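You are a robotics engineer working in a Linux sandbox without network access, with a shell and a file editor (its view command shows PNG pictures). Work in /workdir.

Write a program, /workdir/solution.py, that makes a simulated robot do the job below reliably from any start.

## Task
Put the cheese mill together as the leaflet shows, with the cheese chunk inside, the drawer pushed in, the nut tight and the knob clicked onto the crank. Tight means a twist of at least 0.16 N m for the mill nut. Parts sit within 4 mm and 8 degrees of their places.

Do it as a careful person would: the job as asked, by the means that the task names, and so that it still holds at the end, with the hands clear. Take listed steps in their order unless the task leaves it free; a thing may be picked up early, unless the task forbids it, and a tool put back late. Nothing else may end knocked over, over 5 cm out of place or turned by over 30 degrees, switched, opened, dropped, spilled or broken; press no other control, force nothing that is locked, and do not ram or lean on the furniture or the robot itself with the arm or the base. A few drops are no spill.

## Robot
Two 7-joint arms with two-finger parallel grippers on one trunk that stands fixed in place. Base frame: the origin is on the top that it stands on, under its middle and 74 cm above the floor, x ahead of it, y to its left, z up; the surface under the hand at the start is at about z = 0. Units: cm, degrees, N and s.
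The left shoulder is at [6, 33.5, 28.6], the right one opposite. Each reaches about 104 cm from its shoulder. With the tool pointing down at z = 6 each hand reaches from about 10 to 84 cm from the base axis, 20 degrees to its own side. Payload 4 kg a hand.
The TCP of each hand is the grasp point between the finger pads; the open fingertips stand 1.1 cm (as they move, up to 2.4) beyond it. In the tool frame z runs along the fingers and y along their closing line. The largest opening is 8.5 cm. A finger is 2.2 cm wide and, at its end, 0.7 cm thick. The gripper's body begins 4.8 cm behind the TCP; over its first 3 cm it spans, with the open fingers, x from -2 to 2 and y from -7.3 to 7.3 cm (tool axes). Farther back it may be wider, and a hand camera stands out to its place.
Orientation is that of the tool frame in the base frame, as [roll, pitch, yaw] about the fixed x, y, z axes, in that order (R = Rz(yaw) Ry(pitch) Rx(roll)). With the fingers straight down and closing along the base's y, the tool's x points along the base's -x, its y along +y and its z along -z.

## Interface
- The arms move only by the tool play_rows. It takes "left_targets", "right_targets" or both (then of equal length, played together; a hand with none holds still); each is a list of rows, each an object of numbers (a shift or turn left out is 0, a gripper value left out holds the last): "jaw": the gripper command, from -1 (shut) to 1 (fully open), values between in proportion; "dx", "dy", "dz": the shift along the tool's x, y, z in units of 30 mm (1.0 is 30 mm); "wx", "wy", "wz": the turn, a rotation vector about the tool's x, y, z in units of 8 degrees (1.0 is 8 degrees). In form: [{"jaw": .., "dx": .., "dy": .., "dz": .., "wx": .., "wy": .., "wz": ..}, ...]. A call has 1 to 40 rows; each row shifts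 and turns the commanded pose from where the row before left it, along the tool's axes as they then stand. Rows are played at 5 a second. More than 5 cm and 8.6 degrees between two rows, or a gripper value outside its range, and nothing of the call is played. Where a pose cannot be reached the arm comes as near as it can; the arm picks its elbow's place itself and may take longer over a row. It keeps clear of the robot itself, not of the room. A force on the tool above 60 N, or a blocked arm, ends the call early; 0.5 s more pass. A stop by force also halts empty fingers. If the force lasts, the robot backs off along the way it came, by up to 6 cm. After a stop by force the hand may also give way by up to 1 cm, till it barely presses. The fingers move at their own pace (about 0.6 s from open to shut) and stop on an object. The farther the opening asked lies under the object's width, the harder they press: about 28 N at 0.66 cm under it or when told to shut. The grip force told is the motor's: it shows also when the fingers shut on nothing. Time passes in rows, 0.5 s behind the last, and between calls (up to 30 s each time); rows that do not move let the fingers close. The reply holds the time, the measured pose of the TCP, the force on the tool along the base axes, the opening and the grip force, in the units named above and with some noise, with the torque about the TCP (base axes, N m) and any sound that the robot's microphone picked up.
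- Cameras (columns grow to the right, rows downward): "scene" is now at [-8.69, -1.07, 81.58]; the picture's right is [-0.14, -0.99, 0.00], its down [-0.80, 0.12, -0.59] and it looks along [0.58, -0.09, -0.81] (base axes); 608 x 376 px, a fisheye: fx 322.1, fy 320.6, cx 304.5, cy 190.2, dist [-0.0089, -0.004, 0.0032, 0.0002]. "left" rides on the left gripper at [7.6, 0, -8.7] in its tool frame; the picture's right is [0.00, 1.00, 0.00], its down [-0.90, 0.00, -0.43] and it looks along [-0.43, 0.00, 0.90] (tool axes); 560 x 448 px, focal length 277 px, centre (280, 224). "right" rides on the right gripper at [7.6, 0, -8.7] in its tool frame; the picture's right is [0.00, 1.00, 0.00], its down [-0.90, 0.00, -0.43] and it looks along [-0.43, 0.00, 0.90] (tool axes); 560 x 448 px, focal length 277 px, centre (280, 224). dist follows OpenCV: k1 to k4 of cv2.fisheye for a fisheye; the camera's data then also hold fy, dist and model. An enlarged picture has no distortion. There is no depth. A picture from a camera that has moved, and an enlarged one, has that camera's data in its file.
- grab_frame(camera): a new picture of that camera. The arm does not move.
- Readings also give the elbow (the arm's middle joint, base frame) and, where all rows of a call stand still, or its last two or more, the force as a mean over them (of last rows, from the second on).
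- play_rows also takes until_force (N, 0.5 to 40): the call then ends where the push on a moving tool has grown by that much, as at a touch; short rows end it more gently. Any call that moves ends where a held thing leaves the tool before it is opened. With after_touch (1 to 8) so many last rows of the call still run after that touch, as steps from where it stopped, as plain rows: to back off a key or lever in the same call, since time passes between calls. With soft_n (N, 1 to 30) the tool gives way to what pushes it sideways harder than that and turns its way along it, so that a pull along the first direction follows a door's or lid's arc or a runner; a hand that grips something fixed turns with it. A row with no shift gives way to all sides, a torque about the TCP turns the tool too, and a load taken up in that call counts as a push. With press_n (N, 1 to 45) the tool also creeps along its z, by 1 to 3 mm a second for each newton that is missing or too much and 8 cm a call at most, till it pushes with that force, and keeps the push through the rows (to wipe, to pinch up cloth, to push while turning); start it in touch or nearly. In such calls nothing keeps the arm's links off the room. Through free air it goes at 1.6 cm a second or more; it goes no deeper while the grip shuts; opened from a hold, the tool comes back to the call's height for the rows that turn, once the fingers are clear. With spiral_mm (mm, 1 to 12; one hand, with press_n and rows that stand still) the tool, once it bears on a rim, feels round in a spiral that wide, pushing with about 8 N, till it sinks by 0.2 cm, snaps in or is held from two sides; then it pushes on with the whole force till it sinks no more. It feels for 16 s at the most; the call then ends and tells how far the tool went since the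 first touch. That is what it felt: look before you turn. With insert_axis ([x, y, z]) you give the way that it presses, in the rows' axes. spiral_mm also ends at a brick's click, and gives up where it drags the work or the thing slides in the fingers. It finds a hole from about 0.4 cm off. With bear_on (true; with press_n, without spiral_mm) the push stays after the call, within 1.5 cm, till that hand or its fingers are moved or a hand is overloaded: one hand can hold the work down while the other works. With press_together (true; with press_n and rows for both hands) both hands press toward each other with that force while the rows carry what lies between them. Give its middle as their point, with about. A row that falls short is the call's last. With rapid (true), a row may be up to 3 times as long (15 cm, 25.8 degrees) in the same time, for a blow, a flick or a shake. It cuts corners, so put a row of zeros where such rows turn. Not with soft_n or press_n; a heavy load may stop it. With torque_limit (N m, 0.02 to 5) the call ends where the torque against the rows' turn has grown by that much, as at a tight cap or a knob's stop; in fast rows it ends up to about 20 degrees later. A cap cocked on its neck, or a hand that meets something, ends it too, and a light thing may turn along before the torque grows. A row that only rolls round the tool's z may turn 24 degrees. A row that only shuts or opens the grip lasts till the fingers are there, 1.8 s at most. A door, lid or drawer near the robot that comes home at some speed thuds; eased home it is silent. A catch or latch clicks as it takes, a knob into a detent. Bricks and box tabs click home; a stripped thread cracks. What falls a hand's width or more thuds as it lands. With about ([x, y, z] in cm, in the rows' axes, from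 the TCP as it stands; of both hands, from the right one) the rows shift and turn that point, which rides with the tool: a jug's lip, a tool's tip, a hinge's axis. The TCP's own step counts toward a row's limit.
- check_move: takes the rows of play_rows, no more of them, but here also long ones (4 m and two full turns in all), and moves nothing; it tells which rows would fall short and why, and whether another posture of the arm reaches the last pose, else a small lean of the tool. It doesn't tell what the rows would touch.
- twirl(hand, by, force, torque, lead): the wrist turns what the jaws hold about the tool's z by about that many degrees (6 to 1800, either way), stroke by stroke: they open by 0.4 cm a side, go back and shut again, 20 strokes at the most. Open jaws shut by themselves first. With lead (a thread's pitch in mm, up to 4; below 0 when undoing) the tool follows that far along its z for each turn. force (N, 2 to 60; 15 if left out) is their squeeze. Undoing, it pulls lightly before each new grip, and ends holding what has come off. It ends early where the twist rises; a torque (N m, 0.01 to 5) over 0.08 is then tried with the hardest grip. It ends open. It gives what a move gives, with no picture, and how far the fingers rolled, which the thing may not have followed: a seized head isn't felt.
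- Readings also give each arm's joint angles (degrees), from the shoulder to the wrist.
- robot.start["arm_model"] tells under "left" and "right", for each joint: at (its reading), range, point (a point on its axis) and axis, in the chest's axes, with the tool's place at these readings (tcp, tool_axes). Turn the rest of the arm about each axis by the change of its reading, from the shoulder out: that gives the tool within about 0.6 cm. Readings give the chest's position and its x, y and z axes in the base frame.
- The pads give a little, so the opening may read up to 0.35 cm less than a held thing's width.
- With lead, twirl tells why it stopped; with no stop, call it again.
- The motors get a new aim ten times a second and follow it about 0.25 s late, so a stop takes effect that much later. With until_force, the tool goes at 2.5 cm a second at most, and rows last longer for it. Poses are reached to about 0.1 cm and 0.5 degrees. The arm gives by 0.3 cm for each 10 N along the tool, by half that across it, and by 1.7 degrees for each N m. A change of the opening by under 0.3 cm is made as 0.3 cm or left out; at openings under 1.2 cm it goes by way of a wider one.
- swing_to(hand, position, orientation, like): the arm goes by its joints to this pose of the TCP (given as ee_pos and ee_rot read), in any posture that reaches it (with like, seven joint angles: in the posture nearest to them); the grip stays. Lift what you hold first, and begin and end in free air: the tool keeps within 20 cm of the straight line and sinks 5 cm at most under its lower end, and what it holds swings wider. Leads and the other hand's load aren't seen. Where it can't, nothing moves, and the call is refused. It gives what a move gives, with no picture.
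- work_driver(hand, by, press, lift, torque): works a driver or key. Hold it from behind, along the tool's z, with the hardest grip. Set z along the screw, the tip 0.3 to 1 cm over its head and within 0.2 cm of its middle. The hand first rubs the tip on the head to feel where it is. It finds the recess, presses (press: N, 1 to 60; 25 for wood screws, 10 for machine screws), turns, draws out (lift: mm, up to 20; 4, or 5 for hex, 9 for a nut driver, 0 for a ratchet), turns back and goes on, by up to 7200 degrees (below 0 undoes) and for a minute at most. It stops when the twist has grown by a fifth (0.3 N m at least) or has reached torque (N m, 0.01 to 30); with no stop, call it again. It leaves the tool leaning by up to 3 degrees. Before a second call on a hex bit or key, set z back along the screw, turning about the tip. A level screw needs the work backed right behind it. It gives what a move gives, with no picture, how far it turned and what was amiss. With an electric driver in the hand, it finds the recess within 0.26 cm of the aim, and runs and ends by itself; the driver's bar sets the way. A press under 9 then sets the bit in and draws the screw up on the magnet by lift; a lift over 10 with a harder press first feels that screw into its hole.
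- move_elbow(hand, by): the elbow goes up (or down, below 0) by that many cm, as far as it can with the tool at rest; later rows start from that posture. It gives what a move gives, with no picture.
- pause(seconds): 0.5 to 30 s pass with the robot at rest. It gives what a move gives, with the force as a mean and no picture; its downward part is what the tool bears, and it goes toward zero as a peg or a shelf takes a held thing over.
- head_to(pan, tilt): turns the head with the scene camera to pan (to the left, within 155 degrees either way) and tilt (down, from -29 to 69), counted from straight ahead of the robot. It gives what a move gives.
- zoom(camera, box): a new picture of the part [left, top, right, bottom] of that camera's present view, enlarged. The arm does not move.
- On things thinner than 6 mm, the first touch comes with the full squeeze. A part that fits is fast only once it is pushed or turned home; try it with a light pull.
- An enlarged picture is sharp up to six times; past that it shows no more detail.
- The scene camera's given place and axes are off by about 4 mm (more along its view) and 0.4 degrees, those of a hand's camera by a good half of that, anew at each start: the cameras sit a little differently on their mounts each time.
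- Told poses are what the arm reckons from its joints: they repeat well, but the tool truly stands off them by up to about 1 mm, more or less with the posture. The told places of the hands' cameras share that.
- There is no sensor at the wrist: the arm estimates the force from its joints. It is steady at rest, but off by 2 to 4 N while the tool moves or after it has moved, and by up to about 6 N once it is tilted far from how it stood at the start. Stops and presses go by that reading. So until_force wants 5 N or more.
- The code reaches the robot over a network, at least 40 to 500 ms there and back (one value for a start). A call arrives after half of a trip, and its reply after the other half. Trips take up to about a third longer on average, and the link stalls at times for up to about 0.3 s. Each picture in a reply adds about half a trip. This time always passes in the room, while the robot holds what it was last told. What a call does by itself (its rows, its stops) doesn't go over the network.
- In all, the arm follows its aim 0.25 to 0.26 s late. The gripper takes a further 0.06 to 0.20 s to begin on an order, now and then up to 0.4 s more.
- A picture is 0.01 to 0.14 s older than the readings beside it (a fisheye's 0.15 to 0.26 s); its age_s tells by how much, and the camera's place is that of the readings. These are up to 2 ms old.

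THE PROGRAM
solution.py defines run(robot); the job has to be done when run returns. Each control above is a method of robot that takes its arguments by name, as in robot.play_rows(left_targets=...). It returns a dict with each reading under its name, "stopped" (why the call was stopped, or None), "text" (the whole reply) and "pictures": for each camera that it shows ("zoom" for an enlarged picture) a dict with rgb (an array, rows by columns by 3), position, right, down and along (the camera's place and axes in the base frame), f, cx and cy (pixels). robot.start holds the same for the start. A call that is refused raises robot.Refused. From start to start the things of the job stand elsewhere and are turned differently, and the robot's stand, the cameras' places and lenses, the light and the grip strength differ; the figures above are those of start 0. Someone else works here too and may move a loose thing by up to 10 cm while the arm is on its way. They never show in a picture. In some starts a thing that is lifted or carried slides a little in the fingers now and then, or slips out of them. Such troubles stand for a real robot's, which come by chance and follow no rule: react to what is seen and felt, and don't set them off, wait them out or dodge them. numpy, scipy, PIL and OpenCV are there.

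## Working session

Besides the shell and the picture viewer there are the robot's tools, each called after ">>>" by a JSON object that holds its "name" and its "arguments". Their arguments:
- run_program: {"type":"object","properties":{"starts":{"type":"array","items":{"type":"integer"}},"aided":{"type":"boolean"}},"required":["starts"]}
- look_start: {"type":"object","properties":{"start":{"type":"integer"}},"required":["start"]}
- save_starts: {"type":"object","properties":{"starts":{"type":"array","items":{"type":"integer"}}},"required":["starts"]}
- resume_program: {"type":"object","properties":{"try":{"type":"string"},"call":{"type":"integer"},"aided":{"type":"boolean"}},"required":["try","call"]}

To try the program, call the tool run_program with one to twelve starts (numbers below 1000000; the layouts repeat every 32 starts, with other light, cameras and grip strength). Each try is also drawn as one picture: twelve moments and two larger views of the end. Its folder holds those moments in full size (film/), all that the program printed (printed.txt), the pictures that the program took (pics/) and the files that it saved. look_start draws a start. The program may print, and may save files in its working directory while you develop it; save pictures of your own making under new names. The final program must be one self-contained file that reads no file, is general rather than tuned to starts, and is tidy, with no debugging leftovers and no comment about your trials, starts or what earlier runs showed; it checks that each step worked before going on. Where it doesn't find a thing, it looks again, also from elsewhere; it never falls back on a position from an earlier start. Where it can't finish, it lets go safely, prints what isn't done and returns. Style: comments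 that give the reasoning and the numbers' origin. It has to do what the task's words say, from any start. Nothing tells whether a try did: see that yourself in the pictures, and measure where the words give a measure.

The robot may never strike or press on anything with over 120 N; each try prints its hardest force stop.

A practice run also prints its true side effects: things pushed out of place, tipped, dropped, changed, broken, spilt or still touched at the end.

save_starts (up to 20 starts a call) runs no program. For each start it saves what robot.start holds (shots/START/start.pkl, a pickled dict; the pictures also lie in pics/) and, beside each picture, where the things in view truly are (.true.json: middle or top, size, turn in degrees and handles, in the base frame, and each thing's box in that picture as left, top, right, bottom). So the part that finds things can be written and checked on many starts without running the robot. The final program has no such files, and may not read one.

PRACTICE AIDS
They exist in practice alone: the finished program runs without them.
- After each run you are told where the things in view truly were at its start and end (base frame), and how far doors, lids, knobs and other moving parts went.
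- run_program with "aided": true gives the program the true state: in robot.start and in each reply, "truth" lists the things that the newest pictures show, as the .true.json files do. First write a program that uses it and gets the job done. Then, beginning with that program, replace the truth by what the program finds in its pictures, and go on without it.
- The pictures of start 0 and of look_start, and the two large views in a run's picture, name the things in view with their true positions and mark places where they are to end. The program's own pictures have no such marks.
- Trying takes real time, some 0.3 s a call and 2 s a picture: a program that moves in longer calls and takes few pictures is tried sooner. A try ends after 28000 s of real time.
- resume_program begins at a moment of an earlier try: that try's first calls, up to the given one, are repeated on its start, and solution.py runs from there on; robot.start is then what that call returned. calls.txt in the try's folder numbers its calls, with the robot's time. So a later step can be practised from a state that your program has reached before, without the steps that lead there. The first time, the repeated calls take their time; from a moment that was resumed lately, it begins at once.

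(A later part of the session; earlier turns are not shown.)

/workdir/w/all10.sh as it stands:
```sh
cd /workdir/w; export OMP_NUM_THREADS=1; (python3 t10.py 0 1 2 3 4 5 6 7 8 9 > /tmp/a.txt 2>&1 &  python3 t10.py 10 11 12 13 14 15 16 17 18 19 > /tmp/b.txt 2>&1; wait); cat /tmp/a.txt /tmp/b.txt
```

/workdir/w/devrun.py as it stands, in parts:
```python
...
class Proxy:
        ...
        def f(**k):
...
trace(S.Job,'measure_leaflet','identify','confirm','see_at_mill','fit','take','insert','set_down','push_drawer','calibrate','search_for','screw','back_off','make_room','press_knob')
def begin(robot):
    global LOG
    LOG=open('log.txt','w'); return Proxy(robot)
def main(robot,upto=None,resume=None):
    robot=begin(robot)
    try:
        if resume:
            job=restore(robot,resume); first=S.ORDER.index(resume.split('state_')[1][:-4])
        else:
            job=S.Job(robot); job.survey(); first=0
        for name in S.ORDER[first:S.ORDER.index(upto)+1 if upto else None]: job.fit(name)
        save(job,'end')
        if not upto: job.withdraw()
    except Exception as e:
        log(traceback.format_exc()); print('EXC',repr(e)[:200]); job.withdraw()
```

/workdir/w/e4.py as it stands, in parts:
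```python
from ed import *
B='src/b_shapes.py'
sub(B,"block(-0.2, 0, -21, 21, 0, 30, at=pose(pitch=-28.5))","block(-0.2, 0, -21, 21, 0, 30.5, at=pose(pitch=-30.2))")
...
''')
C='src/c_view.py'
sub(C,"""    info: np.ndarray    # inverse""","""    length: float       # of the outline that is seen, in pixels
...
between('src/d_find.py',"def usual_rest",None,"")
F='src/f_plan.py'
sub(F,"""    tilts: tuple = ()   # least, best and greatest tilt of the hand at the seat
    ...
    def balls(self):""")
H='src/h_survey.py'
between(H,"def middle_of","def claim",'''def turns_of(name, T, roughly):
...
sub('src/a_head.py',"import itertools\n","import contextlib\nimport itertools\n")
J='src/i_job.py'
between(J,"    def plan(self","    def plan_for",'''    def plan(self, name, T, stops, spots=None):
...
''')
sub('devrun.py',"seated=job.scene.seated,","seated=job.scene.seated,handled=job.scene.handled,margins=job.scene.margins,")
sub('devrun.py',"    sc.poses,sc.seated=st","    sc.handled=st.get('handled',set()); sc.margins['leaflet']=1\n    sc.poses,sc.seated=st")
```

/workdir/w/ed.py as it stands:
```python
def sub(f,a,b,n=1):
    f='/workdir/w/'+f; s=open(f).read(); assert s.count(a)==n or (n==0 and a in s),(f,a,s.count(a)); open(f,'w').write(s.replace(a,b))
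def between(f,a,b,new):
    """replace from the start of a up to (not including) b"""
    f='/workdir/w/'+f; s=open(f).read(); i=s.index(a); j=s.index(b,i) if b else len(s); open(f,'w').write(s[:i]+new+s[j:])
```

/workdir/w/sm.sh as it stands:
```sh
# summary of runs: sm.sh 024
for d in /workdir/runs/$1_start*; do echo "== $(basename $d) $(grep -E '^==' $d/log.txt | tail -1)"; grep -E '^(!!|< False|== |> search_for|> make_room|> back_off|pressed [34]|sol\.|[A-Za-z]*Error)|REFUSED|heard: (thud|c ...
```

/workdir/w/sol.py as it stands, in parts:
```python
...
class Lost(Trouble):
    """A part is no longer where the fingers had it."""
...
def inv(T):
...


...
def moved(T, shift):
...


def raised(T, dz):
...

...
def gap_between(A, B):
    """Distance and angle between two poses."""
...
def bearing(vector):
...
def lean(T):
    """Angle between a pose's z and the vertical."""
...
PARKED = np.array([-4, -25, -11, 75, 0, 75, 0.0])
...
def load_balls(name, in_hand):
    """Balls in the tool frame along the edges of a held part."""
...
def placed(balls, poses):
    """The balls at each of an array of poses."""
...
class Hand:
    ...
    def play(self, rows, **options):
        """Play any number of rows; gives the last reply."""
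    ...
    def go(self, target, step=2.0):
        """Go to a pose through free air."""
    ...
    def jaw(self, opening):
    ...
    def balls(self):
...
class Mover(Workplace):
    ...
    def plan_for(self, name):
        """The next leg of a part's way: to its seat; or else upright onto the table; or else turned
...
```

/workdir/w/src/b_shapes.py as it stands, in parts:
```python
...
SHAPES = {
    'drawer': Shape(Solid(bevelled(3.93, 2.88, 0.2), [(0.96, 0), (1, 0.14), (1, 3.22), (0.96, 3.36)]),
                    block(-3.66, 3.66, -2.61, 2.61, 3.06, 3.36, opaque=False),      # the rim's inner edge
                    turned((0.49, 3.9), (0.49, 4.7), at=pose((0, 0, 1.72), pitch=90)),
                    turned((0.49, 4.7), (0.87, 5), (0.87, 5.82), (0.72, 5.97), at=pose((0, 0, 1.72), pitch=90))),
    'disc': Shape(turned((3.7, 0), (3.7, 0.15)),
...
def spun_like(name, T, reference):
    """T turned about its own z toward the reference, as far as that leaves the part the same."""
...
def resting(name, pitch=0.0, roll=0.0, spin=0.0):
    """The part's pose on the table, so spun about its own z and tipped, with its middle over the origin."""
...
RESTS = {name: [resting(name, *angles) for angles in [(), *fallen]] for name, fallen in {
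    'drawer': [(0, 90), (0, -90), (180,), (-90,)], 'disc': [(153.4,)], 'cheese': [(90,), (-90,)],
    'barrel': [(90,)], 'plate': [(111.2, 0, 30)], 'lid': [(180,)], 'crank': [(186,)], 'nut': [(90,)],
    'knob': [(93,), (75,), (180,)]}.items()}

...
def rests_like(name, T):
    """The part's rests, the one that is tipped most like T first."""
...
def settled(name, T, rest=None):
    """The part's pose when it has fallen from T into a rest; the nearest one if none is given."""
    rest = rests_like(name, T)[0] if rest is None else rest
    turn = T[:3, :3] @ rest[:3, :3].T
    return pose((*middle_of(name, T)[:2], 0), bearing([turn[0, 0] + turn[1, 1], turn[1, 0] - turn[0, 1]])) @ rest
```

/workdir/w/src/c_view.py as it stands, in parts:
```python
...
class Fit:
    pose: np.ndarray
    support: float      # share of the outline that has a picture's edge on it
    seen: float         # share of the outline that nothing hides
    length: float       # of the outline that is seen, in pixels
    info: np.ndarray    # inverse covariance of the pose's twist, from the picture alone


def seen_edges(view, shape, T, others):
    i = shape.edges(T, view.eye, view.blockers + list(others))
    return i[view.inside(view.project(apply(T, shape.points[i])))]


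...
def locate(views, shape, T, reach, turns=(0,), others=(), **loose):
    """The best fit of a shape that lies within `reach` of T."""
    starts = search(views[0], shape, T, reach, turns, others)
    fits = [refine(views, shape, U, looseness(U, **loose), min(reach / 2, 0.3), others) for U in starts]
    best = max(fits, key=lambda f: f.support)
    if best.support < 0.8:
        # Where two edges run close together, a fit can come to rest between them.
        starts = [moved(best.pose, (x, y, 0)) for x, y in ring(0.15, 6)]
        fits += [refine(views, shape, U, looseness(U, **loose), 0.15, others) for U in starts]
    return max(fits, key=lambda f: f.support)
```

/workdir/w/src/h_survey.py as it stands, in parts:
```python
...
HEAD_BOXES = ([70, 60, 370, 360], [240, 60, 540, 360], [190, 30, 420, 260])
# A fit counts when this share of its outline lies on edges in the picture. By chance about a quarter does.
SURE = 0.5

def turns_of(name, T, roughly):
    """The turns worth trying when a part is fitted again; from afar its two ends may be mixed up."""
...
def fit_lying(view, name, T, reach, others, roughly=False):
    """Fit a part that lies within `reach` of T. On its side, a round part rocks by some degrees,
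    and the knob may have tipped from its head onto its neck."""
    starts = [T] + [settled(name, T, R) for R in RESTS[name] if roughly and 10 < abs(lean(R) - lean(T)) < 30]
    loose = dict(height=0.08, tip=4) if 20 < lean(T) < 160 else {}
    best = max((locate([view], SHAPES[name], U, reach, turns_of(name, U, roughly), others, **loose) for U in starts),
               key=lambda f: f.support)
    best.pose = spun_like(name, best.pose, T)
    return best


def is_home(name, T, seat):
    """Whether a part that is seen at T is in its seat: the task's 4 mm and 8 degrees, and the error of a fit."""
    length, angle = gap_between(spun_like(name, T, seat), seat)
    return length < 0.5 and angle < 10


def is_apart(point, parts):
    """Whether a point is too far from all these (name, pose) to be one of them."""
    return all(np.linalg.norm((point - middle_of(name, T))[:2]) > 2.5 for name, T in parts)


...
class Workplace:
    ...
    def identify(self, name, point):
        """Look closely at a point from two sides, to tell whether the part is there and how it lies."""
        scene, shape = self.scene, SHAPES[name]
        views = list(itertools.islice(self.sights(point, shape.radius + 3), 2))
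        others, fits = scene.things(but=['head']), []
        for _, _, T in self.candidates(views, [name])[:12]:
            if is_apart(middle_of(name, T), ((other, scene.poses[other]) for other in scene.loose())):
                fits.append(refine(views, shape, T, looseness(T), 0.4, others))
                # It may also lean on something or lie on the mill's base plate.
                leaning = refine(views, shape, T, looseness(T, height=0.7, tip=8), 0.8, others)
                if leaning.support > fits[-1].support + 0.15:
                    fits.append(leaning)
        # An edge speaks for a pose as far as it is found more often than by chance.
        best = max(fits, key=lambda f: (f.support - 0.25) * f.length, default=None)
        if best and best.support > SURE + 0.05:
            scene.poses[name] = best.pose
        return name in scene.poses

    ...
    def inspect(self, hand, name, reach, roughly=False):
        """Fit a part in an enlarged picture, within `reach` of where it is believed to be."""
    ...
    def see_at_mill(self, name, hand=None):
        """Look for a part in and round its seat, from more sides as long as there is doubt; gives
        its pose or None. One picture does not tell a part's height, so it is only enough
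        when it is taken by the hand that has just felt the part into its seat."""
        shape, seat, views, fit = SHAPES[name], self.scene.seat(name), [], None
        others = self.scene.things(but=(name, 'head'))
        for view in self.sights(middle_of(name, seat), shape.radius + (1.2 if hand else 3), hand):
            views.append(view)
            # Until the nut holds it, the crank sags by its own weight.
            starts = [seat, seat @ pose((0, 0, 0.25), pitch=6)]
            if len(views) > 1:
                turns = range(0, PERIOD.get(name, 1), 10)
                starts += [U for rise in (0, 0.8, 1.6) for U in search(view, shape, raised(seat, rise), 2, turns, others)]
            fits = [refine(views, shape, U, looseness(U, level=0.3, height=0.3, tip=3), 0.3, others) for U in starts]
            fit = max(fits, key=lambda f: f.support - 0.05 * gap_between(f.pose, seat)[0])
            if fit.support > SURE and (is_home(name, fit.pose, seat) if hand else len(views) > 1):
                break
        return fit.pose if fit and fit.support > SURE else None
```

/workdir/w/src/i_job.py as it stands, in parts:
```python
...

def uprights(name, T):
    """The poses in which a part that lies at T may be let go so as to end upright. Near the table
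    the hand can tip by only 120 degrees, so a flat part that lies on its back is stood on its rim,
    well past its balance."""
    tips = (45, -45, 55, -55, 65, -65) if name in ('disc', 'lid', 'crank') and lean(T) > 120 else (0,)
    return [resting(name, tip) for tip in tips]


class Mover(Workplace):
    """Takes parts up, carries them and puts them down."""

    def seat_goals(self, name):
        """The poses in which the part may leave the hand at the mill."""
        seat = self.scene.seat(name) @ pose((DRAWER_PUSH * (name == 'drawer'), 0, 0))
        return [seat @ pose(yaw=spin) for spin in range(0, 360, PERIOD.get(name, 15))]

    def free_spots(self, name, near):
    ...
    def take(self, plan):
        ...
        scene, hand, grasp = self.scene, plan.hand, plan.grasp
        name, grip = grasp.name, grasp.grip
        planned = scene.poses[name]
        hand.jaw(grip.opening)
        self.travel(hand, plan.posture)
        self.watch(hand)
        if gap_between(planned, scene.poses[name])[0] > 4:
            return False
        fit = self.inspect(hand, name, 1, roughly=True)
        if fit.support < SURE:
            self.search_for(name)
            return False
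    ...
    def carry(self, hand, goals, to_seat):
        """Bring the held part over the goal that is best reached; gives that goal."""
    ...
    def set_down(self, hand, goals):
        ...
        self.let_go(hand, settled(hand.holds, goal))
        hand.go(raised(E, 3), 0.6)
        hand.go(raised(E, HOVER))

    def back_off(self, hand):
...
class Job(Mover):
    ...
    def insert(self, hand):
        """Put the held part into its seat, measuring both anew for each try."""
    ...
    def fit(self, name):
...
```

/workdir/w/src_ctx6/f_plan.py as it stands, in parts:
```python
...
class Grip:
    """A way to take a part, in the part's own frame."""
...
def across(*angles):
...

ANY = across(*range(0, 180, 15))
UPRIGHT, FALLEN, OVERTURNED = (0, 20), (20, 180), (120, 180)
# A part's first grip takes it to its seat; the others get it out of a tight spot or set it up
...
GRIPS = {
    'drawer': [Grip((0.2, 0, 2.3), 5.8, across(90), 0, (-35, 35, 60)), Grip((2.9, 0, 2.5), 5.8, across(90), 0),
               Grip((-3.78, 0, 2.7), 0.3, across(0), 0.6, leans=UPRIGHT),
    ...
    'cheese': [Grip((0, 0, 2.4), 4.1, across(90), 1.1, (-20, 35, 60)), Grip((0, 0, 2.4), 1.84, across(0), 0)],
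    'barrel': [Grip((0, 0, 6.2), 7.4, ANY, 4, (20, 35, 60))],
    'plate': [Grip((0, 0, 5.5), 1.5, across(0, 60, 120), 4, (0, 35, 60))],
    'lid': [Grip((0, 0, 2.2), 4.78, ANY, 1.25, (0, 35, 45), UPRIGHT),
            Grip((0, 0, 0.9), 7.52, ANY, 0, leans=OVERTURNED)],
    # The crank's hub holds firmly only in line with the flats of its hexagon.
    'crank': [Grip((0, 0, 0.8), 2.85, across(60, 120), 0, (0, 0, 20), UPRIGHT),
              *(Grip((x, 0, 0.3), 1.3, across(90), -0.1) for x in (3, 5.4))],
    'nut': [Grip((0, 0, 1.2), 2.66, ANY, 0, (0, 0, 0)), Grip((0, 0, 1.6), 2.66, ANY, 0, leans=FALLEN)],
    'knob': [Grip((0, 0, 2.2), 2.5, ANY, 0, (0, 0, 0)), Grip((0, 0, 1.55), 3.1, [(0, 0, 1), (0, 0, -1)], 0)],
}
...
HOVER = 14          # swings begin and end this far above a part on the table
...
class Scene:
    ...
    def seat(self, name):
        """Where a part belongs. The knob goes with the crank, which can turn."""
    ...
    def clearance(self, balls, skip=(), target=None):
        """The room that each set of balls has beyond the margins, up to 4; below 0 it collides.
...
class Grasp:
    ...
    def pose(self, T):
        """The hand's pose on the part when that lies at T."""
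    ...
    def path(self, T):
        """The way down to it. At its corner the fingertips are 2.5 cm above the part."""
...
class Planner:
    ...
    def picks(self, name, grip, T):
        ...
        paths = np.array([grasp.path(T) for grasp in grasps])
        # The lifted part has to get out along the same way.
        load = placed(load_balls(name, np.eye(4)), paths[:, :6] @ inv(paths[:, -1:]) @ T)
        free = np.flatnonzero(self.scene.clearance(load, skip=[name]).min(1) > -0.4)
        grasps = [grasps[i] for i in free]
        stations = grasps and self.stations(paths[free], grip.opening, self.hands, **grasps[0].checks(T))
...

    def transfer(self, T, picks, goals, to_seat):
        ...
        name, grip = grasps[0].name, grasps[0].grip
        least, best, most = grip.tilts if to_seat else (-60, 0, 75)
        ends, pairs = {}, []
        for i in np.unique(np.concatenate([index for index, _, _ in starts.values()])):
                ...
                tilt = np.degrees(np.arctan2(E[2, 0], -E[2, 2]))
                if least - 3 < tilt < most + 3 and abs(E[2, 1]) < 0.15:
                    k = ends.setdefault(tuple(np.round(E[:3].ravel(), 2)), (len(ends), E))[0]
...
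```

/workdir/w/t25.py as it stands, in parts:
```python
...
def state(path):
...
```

View /tmp/m.png

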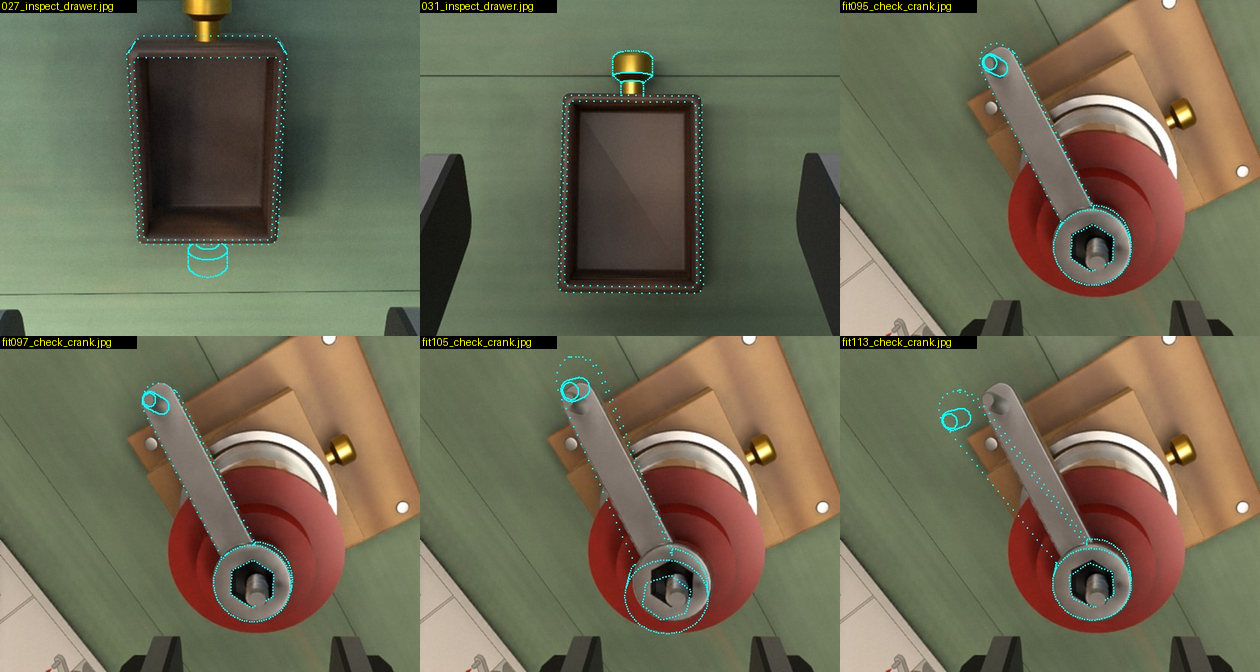

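```bash
cd /workdir/w
cat > e5.py <<'EOF'
from ed import *
sub('src/c_view.py','''    info: np.ndarray    # inverse covariance of the pose's twist, from the picture alone
''','''    info: np.ndarray    # inverse covariance of the pose's twist, from the picture alone


def likeliest(fits):
    """An outline speaks for its pose as far as it lies on edges more often than by chance (a quarter)."""
    return max(fits, key=lambda f: (f.support - 0.25) * f.length, default=None)
''')
sub('src/c_view.py','''    best = max(fits, key=lambda f: f.support)
''','''    best = likeliest(fits)
''')
sub('src/c_view.py','''    return max(fits, key=lambda f: f.support)
''','''    return likeliest(fits)
''')
sub('src/h_survey.py','''# A fit counts when this share of its outline lies on edges in the picture. By chance about a quarter does.
SURE = 0.5''','''SURE = 0.5      # a fit counts when this share of its outline lies on edges in the picture''')
between('src/h_survey.py','    starts = [T] + [settled','    best.pose =','''    starts, loose = [T], {}
    if 45 < lean(T) < 160:
        starts += [settled(name, T, R) for R in RESTS[name] if roughly and 10 < abs(lean(R) - lean(T)) < 30]
        loose = dict(height=0.08, tip=4)
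    best = likeliest(locate([view], SHAPES[name], U, reach, turns_of(name, U, roughly), others, **loose)
                     for U in starts)
''')
between('src/h_survey.py','        # An edge speaks','        if best and best.support','''        best = likeliest(fits)
''')
between('src/h_survey.py','def is_home','def is_apart','''def homes(name, seat):
    """The poses of a part in its seat. Until the nut holds it, the crank may tip over the edge of the lid's boss."""
    return [seat @ pose((2.4, 0, 0), pitch=sag) @ pose((-2.4, 0, 0)) for sag in (0, 7, 14)[:3 if name == 'crank' else 1]]


def is_home(name, T, seat):
    """Whether a part that is seen at T is in its seat: the task's 4 mm and 8 degrees, and the error of a fit."""
    gaps = [gap_between(spun_like(name, T, home), home) for home in homes(name, seat)]
    return any(length < 0.5 and angle < 10 for length, angle in gaps)


''')
between('src/h_survey.py','            # Until the nut holds it','            if len(views) > 1:','''            starts = homes(name, seat)
''')
sub('src/h_survey.py','''            fit = max(fits, key=lambda f: f.support - 0.05 * gap_between(f.pose, seat)[0])
''','''            fit = likeliest(fits)
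''')
sub('src/i_job.py','fit = self.inspect(hand, name, 1, roughly=True)','fit = self.inspect(hand, name, max(1, SHAPES[name].radius / 3), roughly=True)')
sub('src/b_shapes.py',"'lid': [(180,)], 'crank': [(186,)], 'nut': [(90,)],\n    'knob'","'lid': [(180,), (90,)],\n    'crank': [(186,), (6, 90), (6, -90)], 'nut': [(90,)], 'knob'")
sub('src/f_plan.py',"Grip((0.2, 0, 2.3), 5.8, across(90), 0, (-35, 35, 60)), Grip((2.9, 0, 2.5), 5.8","Grip((0.2, 0, 1.7), 5.8, across(90), 0, (-35, 35, 60)), Grip((2.9, 0, 2.3), 5.8")
sub('src/f_plan.py',"""    'barrel': [Grip((0, 0, 6.2), 7.4, ANY, 4, (20, 35, 60))],""","""    'barrel': [Grip((0, 0, 5.2), 7.4, ANY, 3, (20, 35, 60)), Grip((0, 0, 6.4), 7.4, ANY, 0),
               *(Grip((0, 0, z), 7.4, ANY, 0, leans=FALLEN) for z in (3.5, 0.6)),
               Grip((-2.7, 0, 3.5), 7, ENDS, 0, leans=FALLEN)],""")
sub('src/f_plan.py',"Grip((0, 0, 0.9), 7.52, ANY, 0, leans=OVERTURNED)","Grip((0, 0, 0.9), 7.52, ANY, 0, leans=FALLEN)")
sub('src/f_plan.py',"""              *(Grip((x, 0, 0.3), 1.3, across(90), -0.1) for x in (3, 5.4))],""","""              *(Grip((x, 0, 0.3), 1.3, across(90), -0.1) for x in (3, 5.4)),
              *(Grip((0, y, 0.5), 1.03, ENDS, 0) for y in (-1, 1))],""")
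sub('src/f_plan.py',"3.1, [(0, 0, 1), (0, 0, -1)], 0)]","3.1, ENDS, 0)]")
sub('src/f_plan.py',"ANY = across(*range(0, 180, 15))\n","ANY, ENDS = across(*range(0, 180, 15)), [(0, 0, 1), (0, 0, -1)]\n")
sub('src/f_plan.py',"""        least, best, most = grip.tilts if to_seat else (-60, 0, 75)
""","""        # Over the table the hand may also be rolled, by up to 50 degrees.
        least, best, most, roll = (*grip.tilts, 0.15) if to_seat else (-60, 0, 75, 0.77)
""")
sub('src/f_plan.py',"abs(E[2, 1]) < 0.15:","abs(E[2, 1]) < roll:")
between('src/i_job.py','def uprights','class Mover','''def uprights(name, T):
    """The poses in which a part that lies at T may be let go so as to end upright. Near the table
    the hand can tip by only 120 degrees and roll by 50, so a flat part that lies on its back, or
    the crank on its edge, is only brought well past its balance."""
    if name in ('disc', 'lid', 'crank') and lean(T) > 120:
        return [resting(name, tip) for tip in (45, -45, 55, -55, 65, -65)]
    if name == 'crank' and lean(T) > 60:
        return [raised(resting(name, 4, roll * np.sign(T[2, 1])), drop) for drop in (0, 0.4, 0.8) for roll in (45, 55)]
    return [resting(name)]


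''')
sub('src/i_job.py','''        hand.go(raised(E, 3), 0.6)
        hand.go(raised(E, HOVER))
''','''        hand.go(E @ pose((0, 0, -3)), 0.6)
        hand.go(raised(E, HOVER))
''')
EOF
python3 e5.py; sh build.sh; export OMP_NUM_THREADS=1; (timeout 550 python3 t28.py 2 crank lid > /tmp/a.txt 2>&1 & timeout 550 python3 t28.py 2 barrel drawer > /tmp/b.txt 2>&1; wait); cat /tmp/a.txt /tmp/b.txt; cat t25.py | head -20
```

```text
crank rest1: r-45/g2->55(6s/8) r-45/g2->55(4s/8) r60/g2->55(4s/8)
crank rest2: r0/g3->90(114s/8) l0/g3->90(106s/8) l0/g3->90(103s/8)
barrel rest1: l45/g0->0(2s/24) r0/g0->90(16s/7) r60/g0->0(2s/24)
drawer rest1: l-45/g6->0(2s/8) l60/g6->0(2s/8) l60/g6->0(2s/8)
drawer rest2: r0/g5->90(12s/5) r-45/g5->0(2s/8) r-35/g5->0(2s/8)
drawer rest3: r-20/g6->90(13s/6) r-45/g6->90(13s/6) r-35/g6->90(15s/7)
drawer rest4: r60/g0->0(9s/8) l60/g0->0(2s/8) r60/g0->0(2s/8)
from dev import *
import devrun
class R: pass
def state(path):
    r=R(); r.Refused=Exception; return devrun.restore(r,path)
if __name__=='__main__':
    W=state('/workdir/runs/022_start7/state_knob.pkl'); sc=W.scene
    p=W.plan_for('knob'); h=p.hand; print(h.side,p.posture.round(),h.q.round(),p.grasp.tilt)
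    q=np.linspace(h.q,p.posture,8); B=hand_balls(3.8)
    for o in sc.poses:
        r=W.planner.room(h,q,B,skip=[k for k in sc.poses if k!=o])
        if r.min()<4: print(o,r)
    T,sp=h.arm.spine(q[-1:]); print(T[0]); print(sp[0].T); print(POST.distance(np.eye(4),sp[0]))
```

```bash
cd /workdir/w; timeout 570 sh all10.sh | cut -c1-70
```

```text
0: (disc r0*) dra:r0 dis:r45 che:r10 bar:r35 pla:l20 lid:l35 cra:l0 nu
1: dra:r20 dis:r45 che:r10 bar:r35 pla:l10 lid:r35 cra:l0 nut:l0 kno:l
2: dra:l20 dis:l45 che:l10 bar:l35 pla:r35 lid:r35 cra:l0 nut:r0 kno:r
3: (crank l0*) dra:l0 dis:r45 che:l-20 bar:l35 pla:l20 lid:l20 cra:l10
4: (knob l-10*) dra:l0 dis:r45 che:r10 bar:l35 pla:l20 lid:l35 cra:l10
5: (knob l20*) dra:l35 dis:r45 che:l10 bar:l35 pla:l35 lid:l35 cra:l10
6: (lid l0*) dra:r20 dis:r45 che:r10 bar:r35 pla:l20 lid:l35 cra:l0 nu
7: dra:r0 dis:r45 che:r10 bar:r35 pla:l10 lid:l35 cra:l0 nut:l0 kno:l1
8: (disc l10*) dra:l20 dis:l45 che:r20 bar:l35 pla:l10 lid:r20 cra:r0 
9: (disc l0*) dra:l20 dis:l45 che:l35 bar:l45 pla:l20 lid:r20 cra:r0 n
10: dra:l0 dis:r60 che:r20* bar:l35 pla:r35 lid:l35 cra:l0 nut:r-10* k
11: (nut l0*) dra:r35* dis:l45 che:r10 bar:l45 pla:r35 lid:r20 cra:r0 
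12: dra:l-35* dis:r45 che:l20 bar:r35 pla:l20 lid:l20 cra:l0 nut:l0 kn
13: dra:l0 dis:r45 che:r0* bar:l35 pla:l20 lid:l20 cra:l0 nut:r0 kno:r
14: (cheese r0*) (lid l0*) dra:r0 dis:l45 che:r10 bar:r35 pla:l35 lid:
15: (knob l20b*) dra:r0c* dis:r45 che:r20 bar:r35 pla:l20 lid:l20 cra:
16: (lid l0*) dra:l0 dis:r45 che:r20 bar:l35 pla:r35 lid:r20 cra:r0 nu
17: dra:r0c* dis:r45 che:r45 bar:r35 pla:l35 lid:l35 cra:l-45s* nut:l1
18: (plate l0*) dra:l20 dis:l45s che:l10* bar:l35 pla:l35 lid:r20 cra:
19: dra:r20 dis:r45 che:r45s bar:l35 pla:r20 lid:l35 cra:l0 nut:r0 kno
```

```bash
cd /workdir/w; cat > e5.py <<'EOF'
from ed import *
sub('src/b_shapes.py','''    """The part's pose when it has fallen from T into a rest; the nearest one if none is given."""
    rest = rests_like(name, T)[0] if rest is None else rest
''','''    """The part's pose when it has fallen from T into a rest. Left to itself it takes the nearest
    one, or rights itself from up to 70 degrees."""
    if rest is None:
        rest = RESTS[name][0] if lean(T) < 70 else rests_like(name, T)[0]
''')
EOF
python3 e5.py; sh build.sh; export OMP_NUM_THREADS=1; (timeout 550 python3 t28.py 2 crank > /tmp/a.txt 2>&1 & timeout 550 python3 t28.py 2 lid disc > /tmp/b.txt 2>&1; wait); cat /tmp/a.txt /tmp/b.txt; cat > t32.py <<'EOF'
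from t25 import *
import time
W=state('/workdir/runs/024_start17/state_barrel.pkl'); sc=W.scene
for h in W.hands: h.q=PARKED
print(sc.poses['wall'][:3,3],sc.poses['leaflet'][:3,3])
for at,yaw in (((63,19,0),0),((63,19,0),180),((63,24,0),0),((67.5,30,0),90),((49.5,5,0),90),((45,30,0),30),((6,22,0),0),((33,11,0),0),((40,-40,0),10),((67.7,-45,0),90)):
    sc.poses['barrel']=pose(at,yaw)@RESTS['barrel'][1]; t=time.time(); p=W.plan_for('barrel')
    print(at,yaw,p and (p.hand.side,p.grasp.grip.point,p.grasp.tilt,round(lean(p.stands[0]))),round(time.time()-t),flush=True)
EOF
timeout 300 python3 t32.py
```

```text
crank rest1: r-45/g2->55(7s/8) r-45/g2->55(4s/8) r60/g2->55(5s/8)
crank rest2: r0/g4->45(5s/8) l0/g4->45(5s/8) l-10/g4->45(5s/8)
crank rest3: l-20/g3->45(3s/8) l0/g3->45(3s/8) l0/g3->45(3s/8)
lid rest1: l-45/g1->65(10s/8) r60/g1->65(10s/8) l-45/g1->65(9s/8)
lid rest2: r0/g1->90(12s/8) l0/g1->90(12s/8) r0/g1->90(12s/8)
disc rest1: l60/g1->45(2s/8) r-20/g1->65(5s/8) r60/g1->45(2s/8)
[72.66  0.11  0.  ] [51.13 -6.6  -0.14]
(63, 19, 0) 0 None 1
(63, 19, 0) 180 None 1
(63, 24, 0) 0 ('left', (0, 0, 5.2), -10, 90) 19
(67.5, 30, 0) 90 None 0
(49.5, 5, 0) 90 ('right', (-2.7, 0, 3.5), 0, 90) 19
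(45, 30, 0) 30 ('left', (0, 0, 5.2), -35, 0) 2
(6, 22, 0) 0 ('left', (-2.7, 0, 3.5), -45, 90) 38
(33, 11, 0) 0 ('left', (0, 0, 5.2), -20, 0) 2
(40, -40, 0) 10 ('right', (0, 0, 5.2), -35, 0) 2
(67.7, -45, 0) 90 None 0
```

```bash
cd /workdir/w; cat > e5.py <<'EOF'
from ed import *
between('src/i_job.py',"    if name in ('disc', 'lid', 'crank') and lean(T) > 120:","    return [resting(name)]",'''    if name == 'crank' and 60 < lean(T) < 120:
        return [raised(resting(name, 4, roll * np.sign(T[2, 1])), drop) for drop in (0, 0.4, 0.8) for roll in (45, 55)]
    if name in ('disc', 'lid', 'crank') and lean(T) > 60:
        return [resting(name, tip) for tip in (45, -45, 55, -55, 65, -65)]
''')
sub('src/f_plan.py','''        # The lifted part has to get out along the same way.
        load = placed(load_balls(name, np.eye(4)), paths[:, :6] @ inv(paths[:, -1:]) @ T)
        free = np.flatnonzero(self.scene.clearance(load, skip=[name]).min(1) > -0.4)
''','''        # The lifted part has to get out along the same way, no closer to anything than it lies.
        load = placed(load_balls(name, np.eye(4)), paths @ inv(paths[:, -1:]) @ T)
        room = self.scene.clearance(load + [0, 0, 0.5, 0], skip=[name])
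        free = np.flatnonzero(room.min(1) > np.minimum(room[:, -1], 0) - 0.4)
''')
sub('devrun.py','def begin(robot):','''def force_drops(names,seed):
    """dev only: throw each named part once, to practise the recovery"""
    pending=list(names); rng=np.random.default_rng(seed); carry=S.Mover.carry
    def g(self,hand,goals,to_seat):
        n=hand.holds
        if n in pending:
            pending.remove(n)
            hand.go(S.raised(hand.pose,rng.uniform(0,4)))
            to=S.bearing((self.scene.poses['mill']-hand.pose)[:3,3])
            for _ in range(20):
                d=S.pose(yaw=to+rng.normal()*60)[:3,0]; sp=rng.uniform(1,3.5)
                E=S.moved(hand.pose,4*sp*d)
                if self.scene.clearance(S.placed(hand.balls(),E[None]))[0]>3.5: break
            else: sp=0
            v=(d*sp)@hand.pose[:3,:3]/3; w=rng.uniform(-.45,.45,3)
            rows=[dict(dx=v[0],dy=v[1],dz=v[2],wx=w[0],wy=w[1],wz=w[2]) for _ in range(4)]
            rows=[{k:float(x) for k,x in r.items()} for r in rows]; rows[1]['jaw']=float(np.clip(2*(hand.opening+1)/8.5-1,-1,1))
            hand.holds=None; hand.play(rows); hand.aim=hand.pose; hand.jaw(0)
            raise S.Lost(f'DROP {n}')
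        return carry(self,hand,goals,to_seat)
    S.Mover.carry=g
def begin(robot):''')
sub('devrun.py','def main(robot,upto=None,resume=None):\n    robot=begin(robot)\n','def main(robot,upto=None,resume=None,drops=()):\n    robot=begin(robot)\n    if drops: force_drops(drops,int(abs(robot.start["left_ee_pos"][0])*100))\n')
EOF
python3 e5.py; sh build.sh; export OMP_NUM_THREADS=1; (timeout 550 python3 t28.py 2 lid > /tmp/a.txt 2>&1 & timeout 550 python3 t32.py > /tmp/b.txt 2>&1; wait); cat /tmp/a.txt /tmp/b.txt; cd ..; cat > solution.py <<'EOF'
import sys; sys.path.insert(0,'/workdir/w')
import devrun
def run(robot): devrun.main(robot,drops=devrun.S.ORDER)
EOF
```

```text
lid rest1: l-45/g1->65(11s/8) r60/g1->65(12s/8) l-45/g1->65(10s/8)
lid rest2: l35/g1->45(3s/8) l20/g1->45(3s/8) l35/g1->45(3s/8)
[72.66  0.11  0.  ] [51.13 -6.6  -0.14]
(63, 19, 0) 0 None 1
(63, 19, 0) 180 None 1
(63, 24, 0) 0 ('left', (0, 0, 5.2), -10, 90) 19
(67.5, 30, 0) 90 ('left', (-2.7, 0, 3.5), -20, 90) 20
(49.5, 5, 0) 90 ('right', (-2.7, 0, 3.5), 0, 90) 20
(45, 30, 0) 30 ('left', (0, 0, 5.2), -35, 0) 2
(6, 22, 0) 0 ('left', (-2.7, 0, 3.5), -45, 90) 40
(33, 11, 0) 0 ('left', (0, 0, 5.2), -20, 0) 2
(40, -40, 0) 10 ('right', (0, 0, 5.2), -35, 0) 2
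(67.7, -45, 0) 90 ('right', (-2.7, 0, 3.5), -35, 90) 18
```

>>> {"name": "run_program", "arguments": {"starts": [2,11,14,18], "aided": true}}

```text
start 2: the program ran to its end; ended at 899 s after 422 calls; force stops 0; side effects: none; picture: runs/025_start2/film.png
truly, at the start (base frame, cm): mill drawer middle [24.3, 38.6, 1.7], turned 79.0 degrees; grating disc middle [39.9, 22.6, 0.8], turned 171.0 degrees; cheese chunk middle [43.3, 34.7, 1.7], turned 122.0 degrees; mill barrel middle [25.1, -12.1, 3.5], turned -16.0 degrees; press plate middle [41.3, 11.5, 3.3], turned 74.0 degrees; mill lid middle [54.2, -24.7, 1.3], turned -34.0 degrees; mill crank middle [14.9, -23.8, 0.9], turned 148.0 degrees; crank knob middle [34.6, -23.7, 1.3], turned -32.0 degrees; mill nut middle [17.9, 13.0, 0.7], turned -91.0 degrees; leaflet middle [58.8, 8.4, 13.3], turned -91.0 degrees
truly, at the end (base frame, cm): mill drawer middle [31.5, 0.1, 2.7], turned -90.0 degrees; grating disc middle [41.1, 17.7, 0.8], turned -26.0 degrees; cheese chunk middle [43.3, 34.7, 1.7], turned 122.0 degrees; mill barrel middle [25.1, -12.1, 3.5], turned -16.0 degrees; press plate middle [41.3, 11.5, 3.3], turned 74.0 degrees; mill lid middle [54.2, -24.7, 1.3], turned -34.0 degrees; mill crank middle [14.9, -23.8, 0.9], turned 148.0 degrees; crank knob middle [34.6, -23.7, 1.3], turned -32.0 degrees; mill nut middle [17.9, 13.0, 0.7], turned -91.0 degrees
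Trying again: DROP drawer.
Trying again: DROP disc.
EXC Trouble('the disc could not be brought to its place')

start 11: the program ran to its end; ended at 1218 s after 616 calls; force stops 0; side effects: mill crank was dropped, not set down; mill lid was dropped, not set down; mill disc was dropped, not set down; mill barrel was dropped, not set down; mill nut was dropped, not set down; picture: runs/025_start11/film.png
truly, at the start (base frame, cm): mill drawer middle [74.9, -10.5, 1.7], turned 115.0 degrees; grating disc middle [83.5, 17.3, 0.8], turned 102.0 degrees; cheese chunk middle [54.3, -14.6, 1.7], turned 31.0 degrees; mill barrel middle [89.3, 1.3, 3.5], turned -15.0 degrees; press plate middle [44.4, 1.9, 3.3], turned 38.0 degrees; mill lid middle [47.8, 15.0, 1.3], turned -111.0 degrees; mill crank middle [35.1, 14.2, 0.9], turned -81.0 degrees; crank knob middle [41.2, -7.7, 1.3], turned -152.0 degrees; mill nut middle [65.6, 11.7, 0.7], turned -117.0 degrees; leaflet middle [59.6, -30.4, 13.3], turned 179.0 degrees
truly, at the end (base frame, cm): grating disc middle [60.0, -3.0, 6.6], turned 96.0 degrees; cheese chunk middle [58.0, -3.0, 7.7], turned 180.0 degrees; mill barrel middle [60.0, -2.9, 9.5], turned -47.0 degrees; press plate middle [60.0, -3.0, 12.7], turned 1.0 degrees; mill lid middle [60.0, -3.0, 13.7], turned -121.0 degrees; mill crank middle [56.6, -3.1, 15.9], turned -180.0 degrees; crank knob middle [52.7, -3.1, 17.0], turned -67.0 degrees; mill nut middle [60.0, -3.0, 16.8], turned -153.0 degrees
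Trying again: DROP nut.
Trying again: DROP drawer.
Trying again: DROP disc.
Trying again: DROP cheese.
Trying again: DROP barrel.
Trying again: DROP plate.
Trying again: DROP lid.
Trying again: DROP crank.
Trying again: DROP knob.

start 14: the program ran to its end; ended at 1021 s after 533 calls; force stops 0; side effects: none; picture: runs/025_start14/film.png
truly, at the start (base frame, cm): mill drawer middle [21.1, 34.4, 1.7], turned -157.0 degrees; grating disc middle [45.1, 35.0, 0.8], turned -29.0 degrees; cheese chunk middle [11.9, 3.7, 1.7], turned -178.0 degrees; mill barrel middle [26.0, 19.6, 3.5], turned -70.0 degrees; press plate middle [32.7, -32.8, 3.3], turned 8.0 degrees; mill lid middle [11.6, -6.7, 1.3], turned -37.0 degrees; mill crank middle [18.6, -27.1, 0.9], turned 172.0 degrees; crank knob middle [32.1, -25.7, 1.3], turned 71.0 degrees; mill nut middle [2.3, -11.6, 0.7], turned -59.0 degrees; leaflet middle [53.4, 4.7, 13.3], turned -89.0 degrees
truly, at the end (base frame, cm): mill drawer middle [26.5, 0.0, 2.7], turned -90.0 degrees; grating disc middle [43.1, 32.6, 0.8], turned 133.0 degrees; cheese chunk middle [6.0, 15.6, 0.9], turned 91.0 degrees; mill barrel middle [26.0, 19.6, 3.5], turned -70.0 degrees; press plate middle [32.7, -32.8, 3.3], turned 8.0 degrees; mill lid middle [22.8, -16.0, 1.3], turned -37.0 degrees; mill crank middle [18.6, -27.1, 0.9], turned 172.0 degrees; crank knob middle [32.1, -25.7, 1.3], turned 71.0 degrees; mill nut middle [2.3, -11.6, 0.7], turned -59.0 degrees
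Trying again: DROP cheese.
Trying again: DROP lid.
Trying again: DROP drawer.
Trying again: DROP disc.
Trying again: the left arm did not end its swing: stopped (left hand): the arm was blocked (hand on something outside); the commanded pose is now the measured one.
Trying again: the left arm did not end its swing: stopped (left hand): the arm was blocked; the commanded pose is now the measured one.
Trying again: the left arm did not end its swing: stopped (left hand): the arm was blocked (hand on something outside); the commanded pose is now the measured one.
Trying again: the left arm did not end its swing: stopped (left hand): the arm was blocked (hand on something outside); the commanded pose is now the measured one.
Trying again: the left arm did not end its swing: stopped (left hand): the arm was blocked (hand on something outside); the commanded pose is now the measured one.
Trying again: the left arm did not end its swing: stopped (left hand): the arm was blocked (hand on something outside); the commanded pose is now the measured one.
Trying again: the left arm did not end its swing: stopped (left hand): the arm was blocked; the commanded pose is now the measured one.
Trying again: the left arm did not end its swing: stopped (left hand): the arm was blocked (hand on something outside); the commanded pose is now the measured one.
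Trying again: the left arm did not end its swing: stopped (left hand): the arm was blocked; the commanded pose is now the measured one.
Trying again: the left arm did not end its swing: stopped (left hand): the arm was blocked (hand on something outside); the commanded pose is now the measured one.
Trying again: the left arm did not end its swing: stopped (left hand): the arm was blocked; the commanded pose is now the measured one.
EXC Trouble('the disc could not be found')

start 18: the program ran to its end; ended at 764 s after 401 calls; force stops 0; side effects: none; picture: runs/025_start18/film.png
truly, at the start (base frame, cm): mill drawer middle [73.2, 12.0, 1.7], turned -118.0 degrees; grating disc middle [96.1, 3.2, 0.8], turned -15.0 degrees; cheese chunk middle [71.2, -0.3, 1.7], turned 10.0 degrees; mill barrel middle [81.8, -5.1, 3.5], turned -90.0 degrees; press plate middle [60.7, 13.9, 3.3], turned 13.0 degrees; mill lid middle [36.9, 18.8, 1.3], turned -111.0 degrees; mill crank middle [40.8, 7.9, 0.9], turned 147.0 degrees; crank knob middle [37.1, -1.8, 1.3], turned 176.0 degrees; mill nut middle [25.9, -15.9, 0.7], turned -57.0 degrees; leaflet middle [54.7, -26.5, 13.3], turned -176.0 degrees
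truly, at the end (base frame, cm): mill drawer middle [81.8, 13.0, 1.7], turned -90.0 degrees; grating disc middle [96.1, 3.2, 0.8], turned -15.0 degrees; cheese chunk middle [51.6, 22.8, 0.9], turned -88.0 degrees; mill barrel middle [81.8, -5.1, 3.5], turned -90.0 degrees; press plate middle [65.8, 13.0, 1.9], turned -162.0 degrees; mill lid middle [36.9, 18.8, 1.3], turned -111.0 degrees; mill crank middle [40.8, 7.9, 0.9], turned 147.0 degrees; crank knob middle [37.1, -1.8, 1.3], turned 176.0 degrees; mill nut middle [25.9, -15.9, 0.7], turned -57.0 degrees
Trying again: DROP plate.
Trying again: the drawer slipped out of the fingers.
Trying again: DROP drawer.
Trying again: DROP cheese.
Trying again: the cheese slipped out of the fingers.
EXC Trouble('the plate could not be brought to its place')
```

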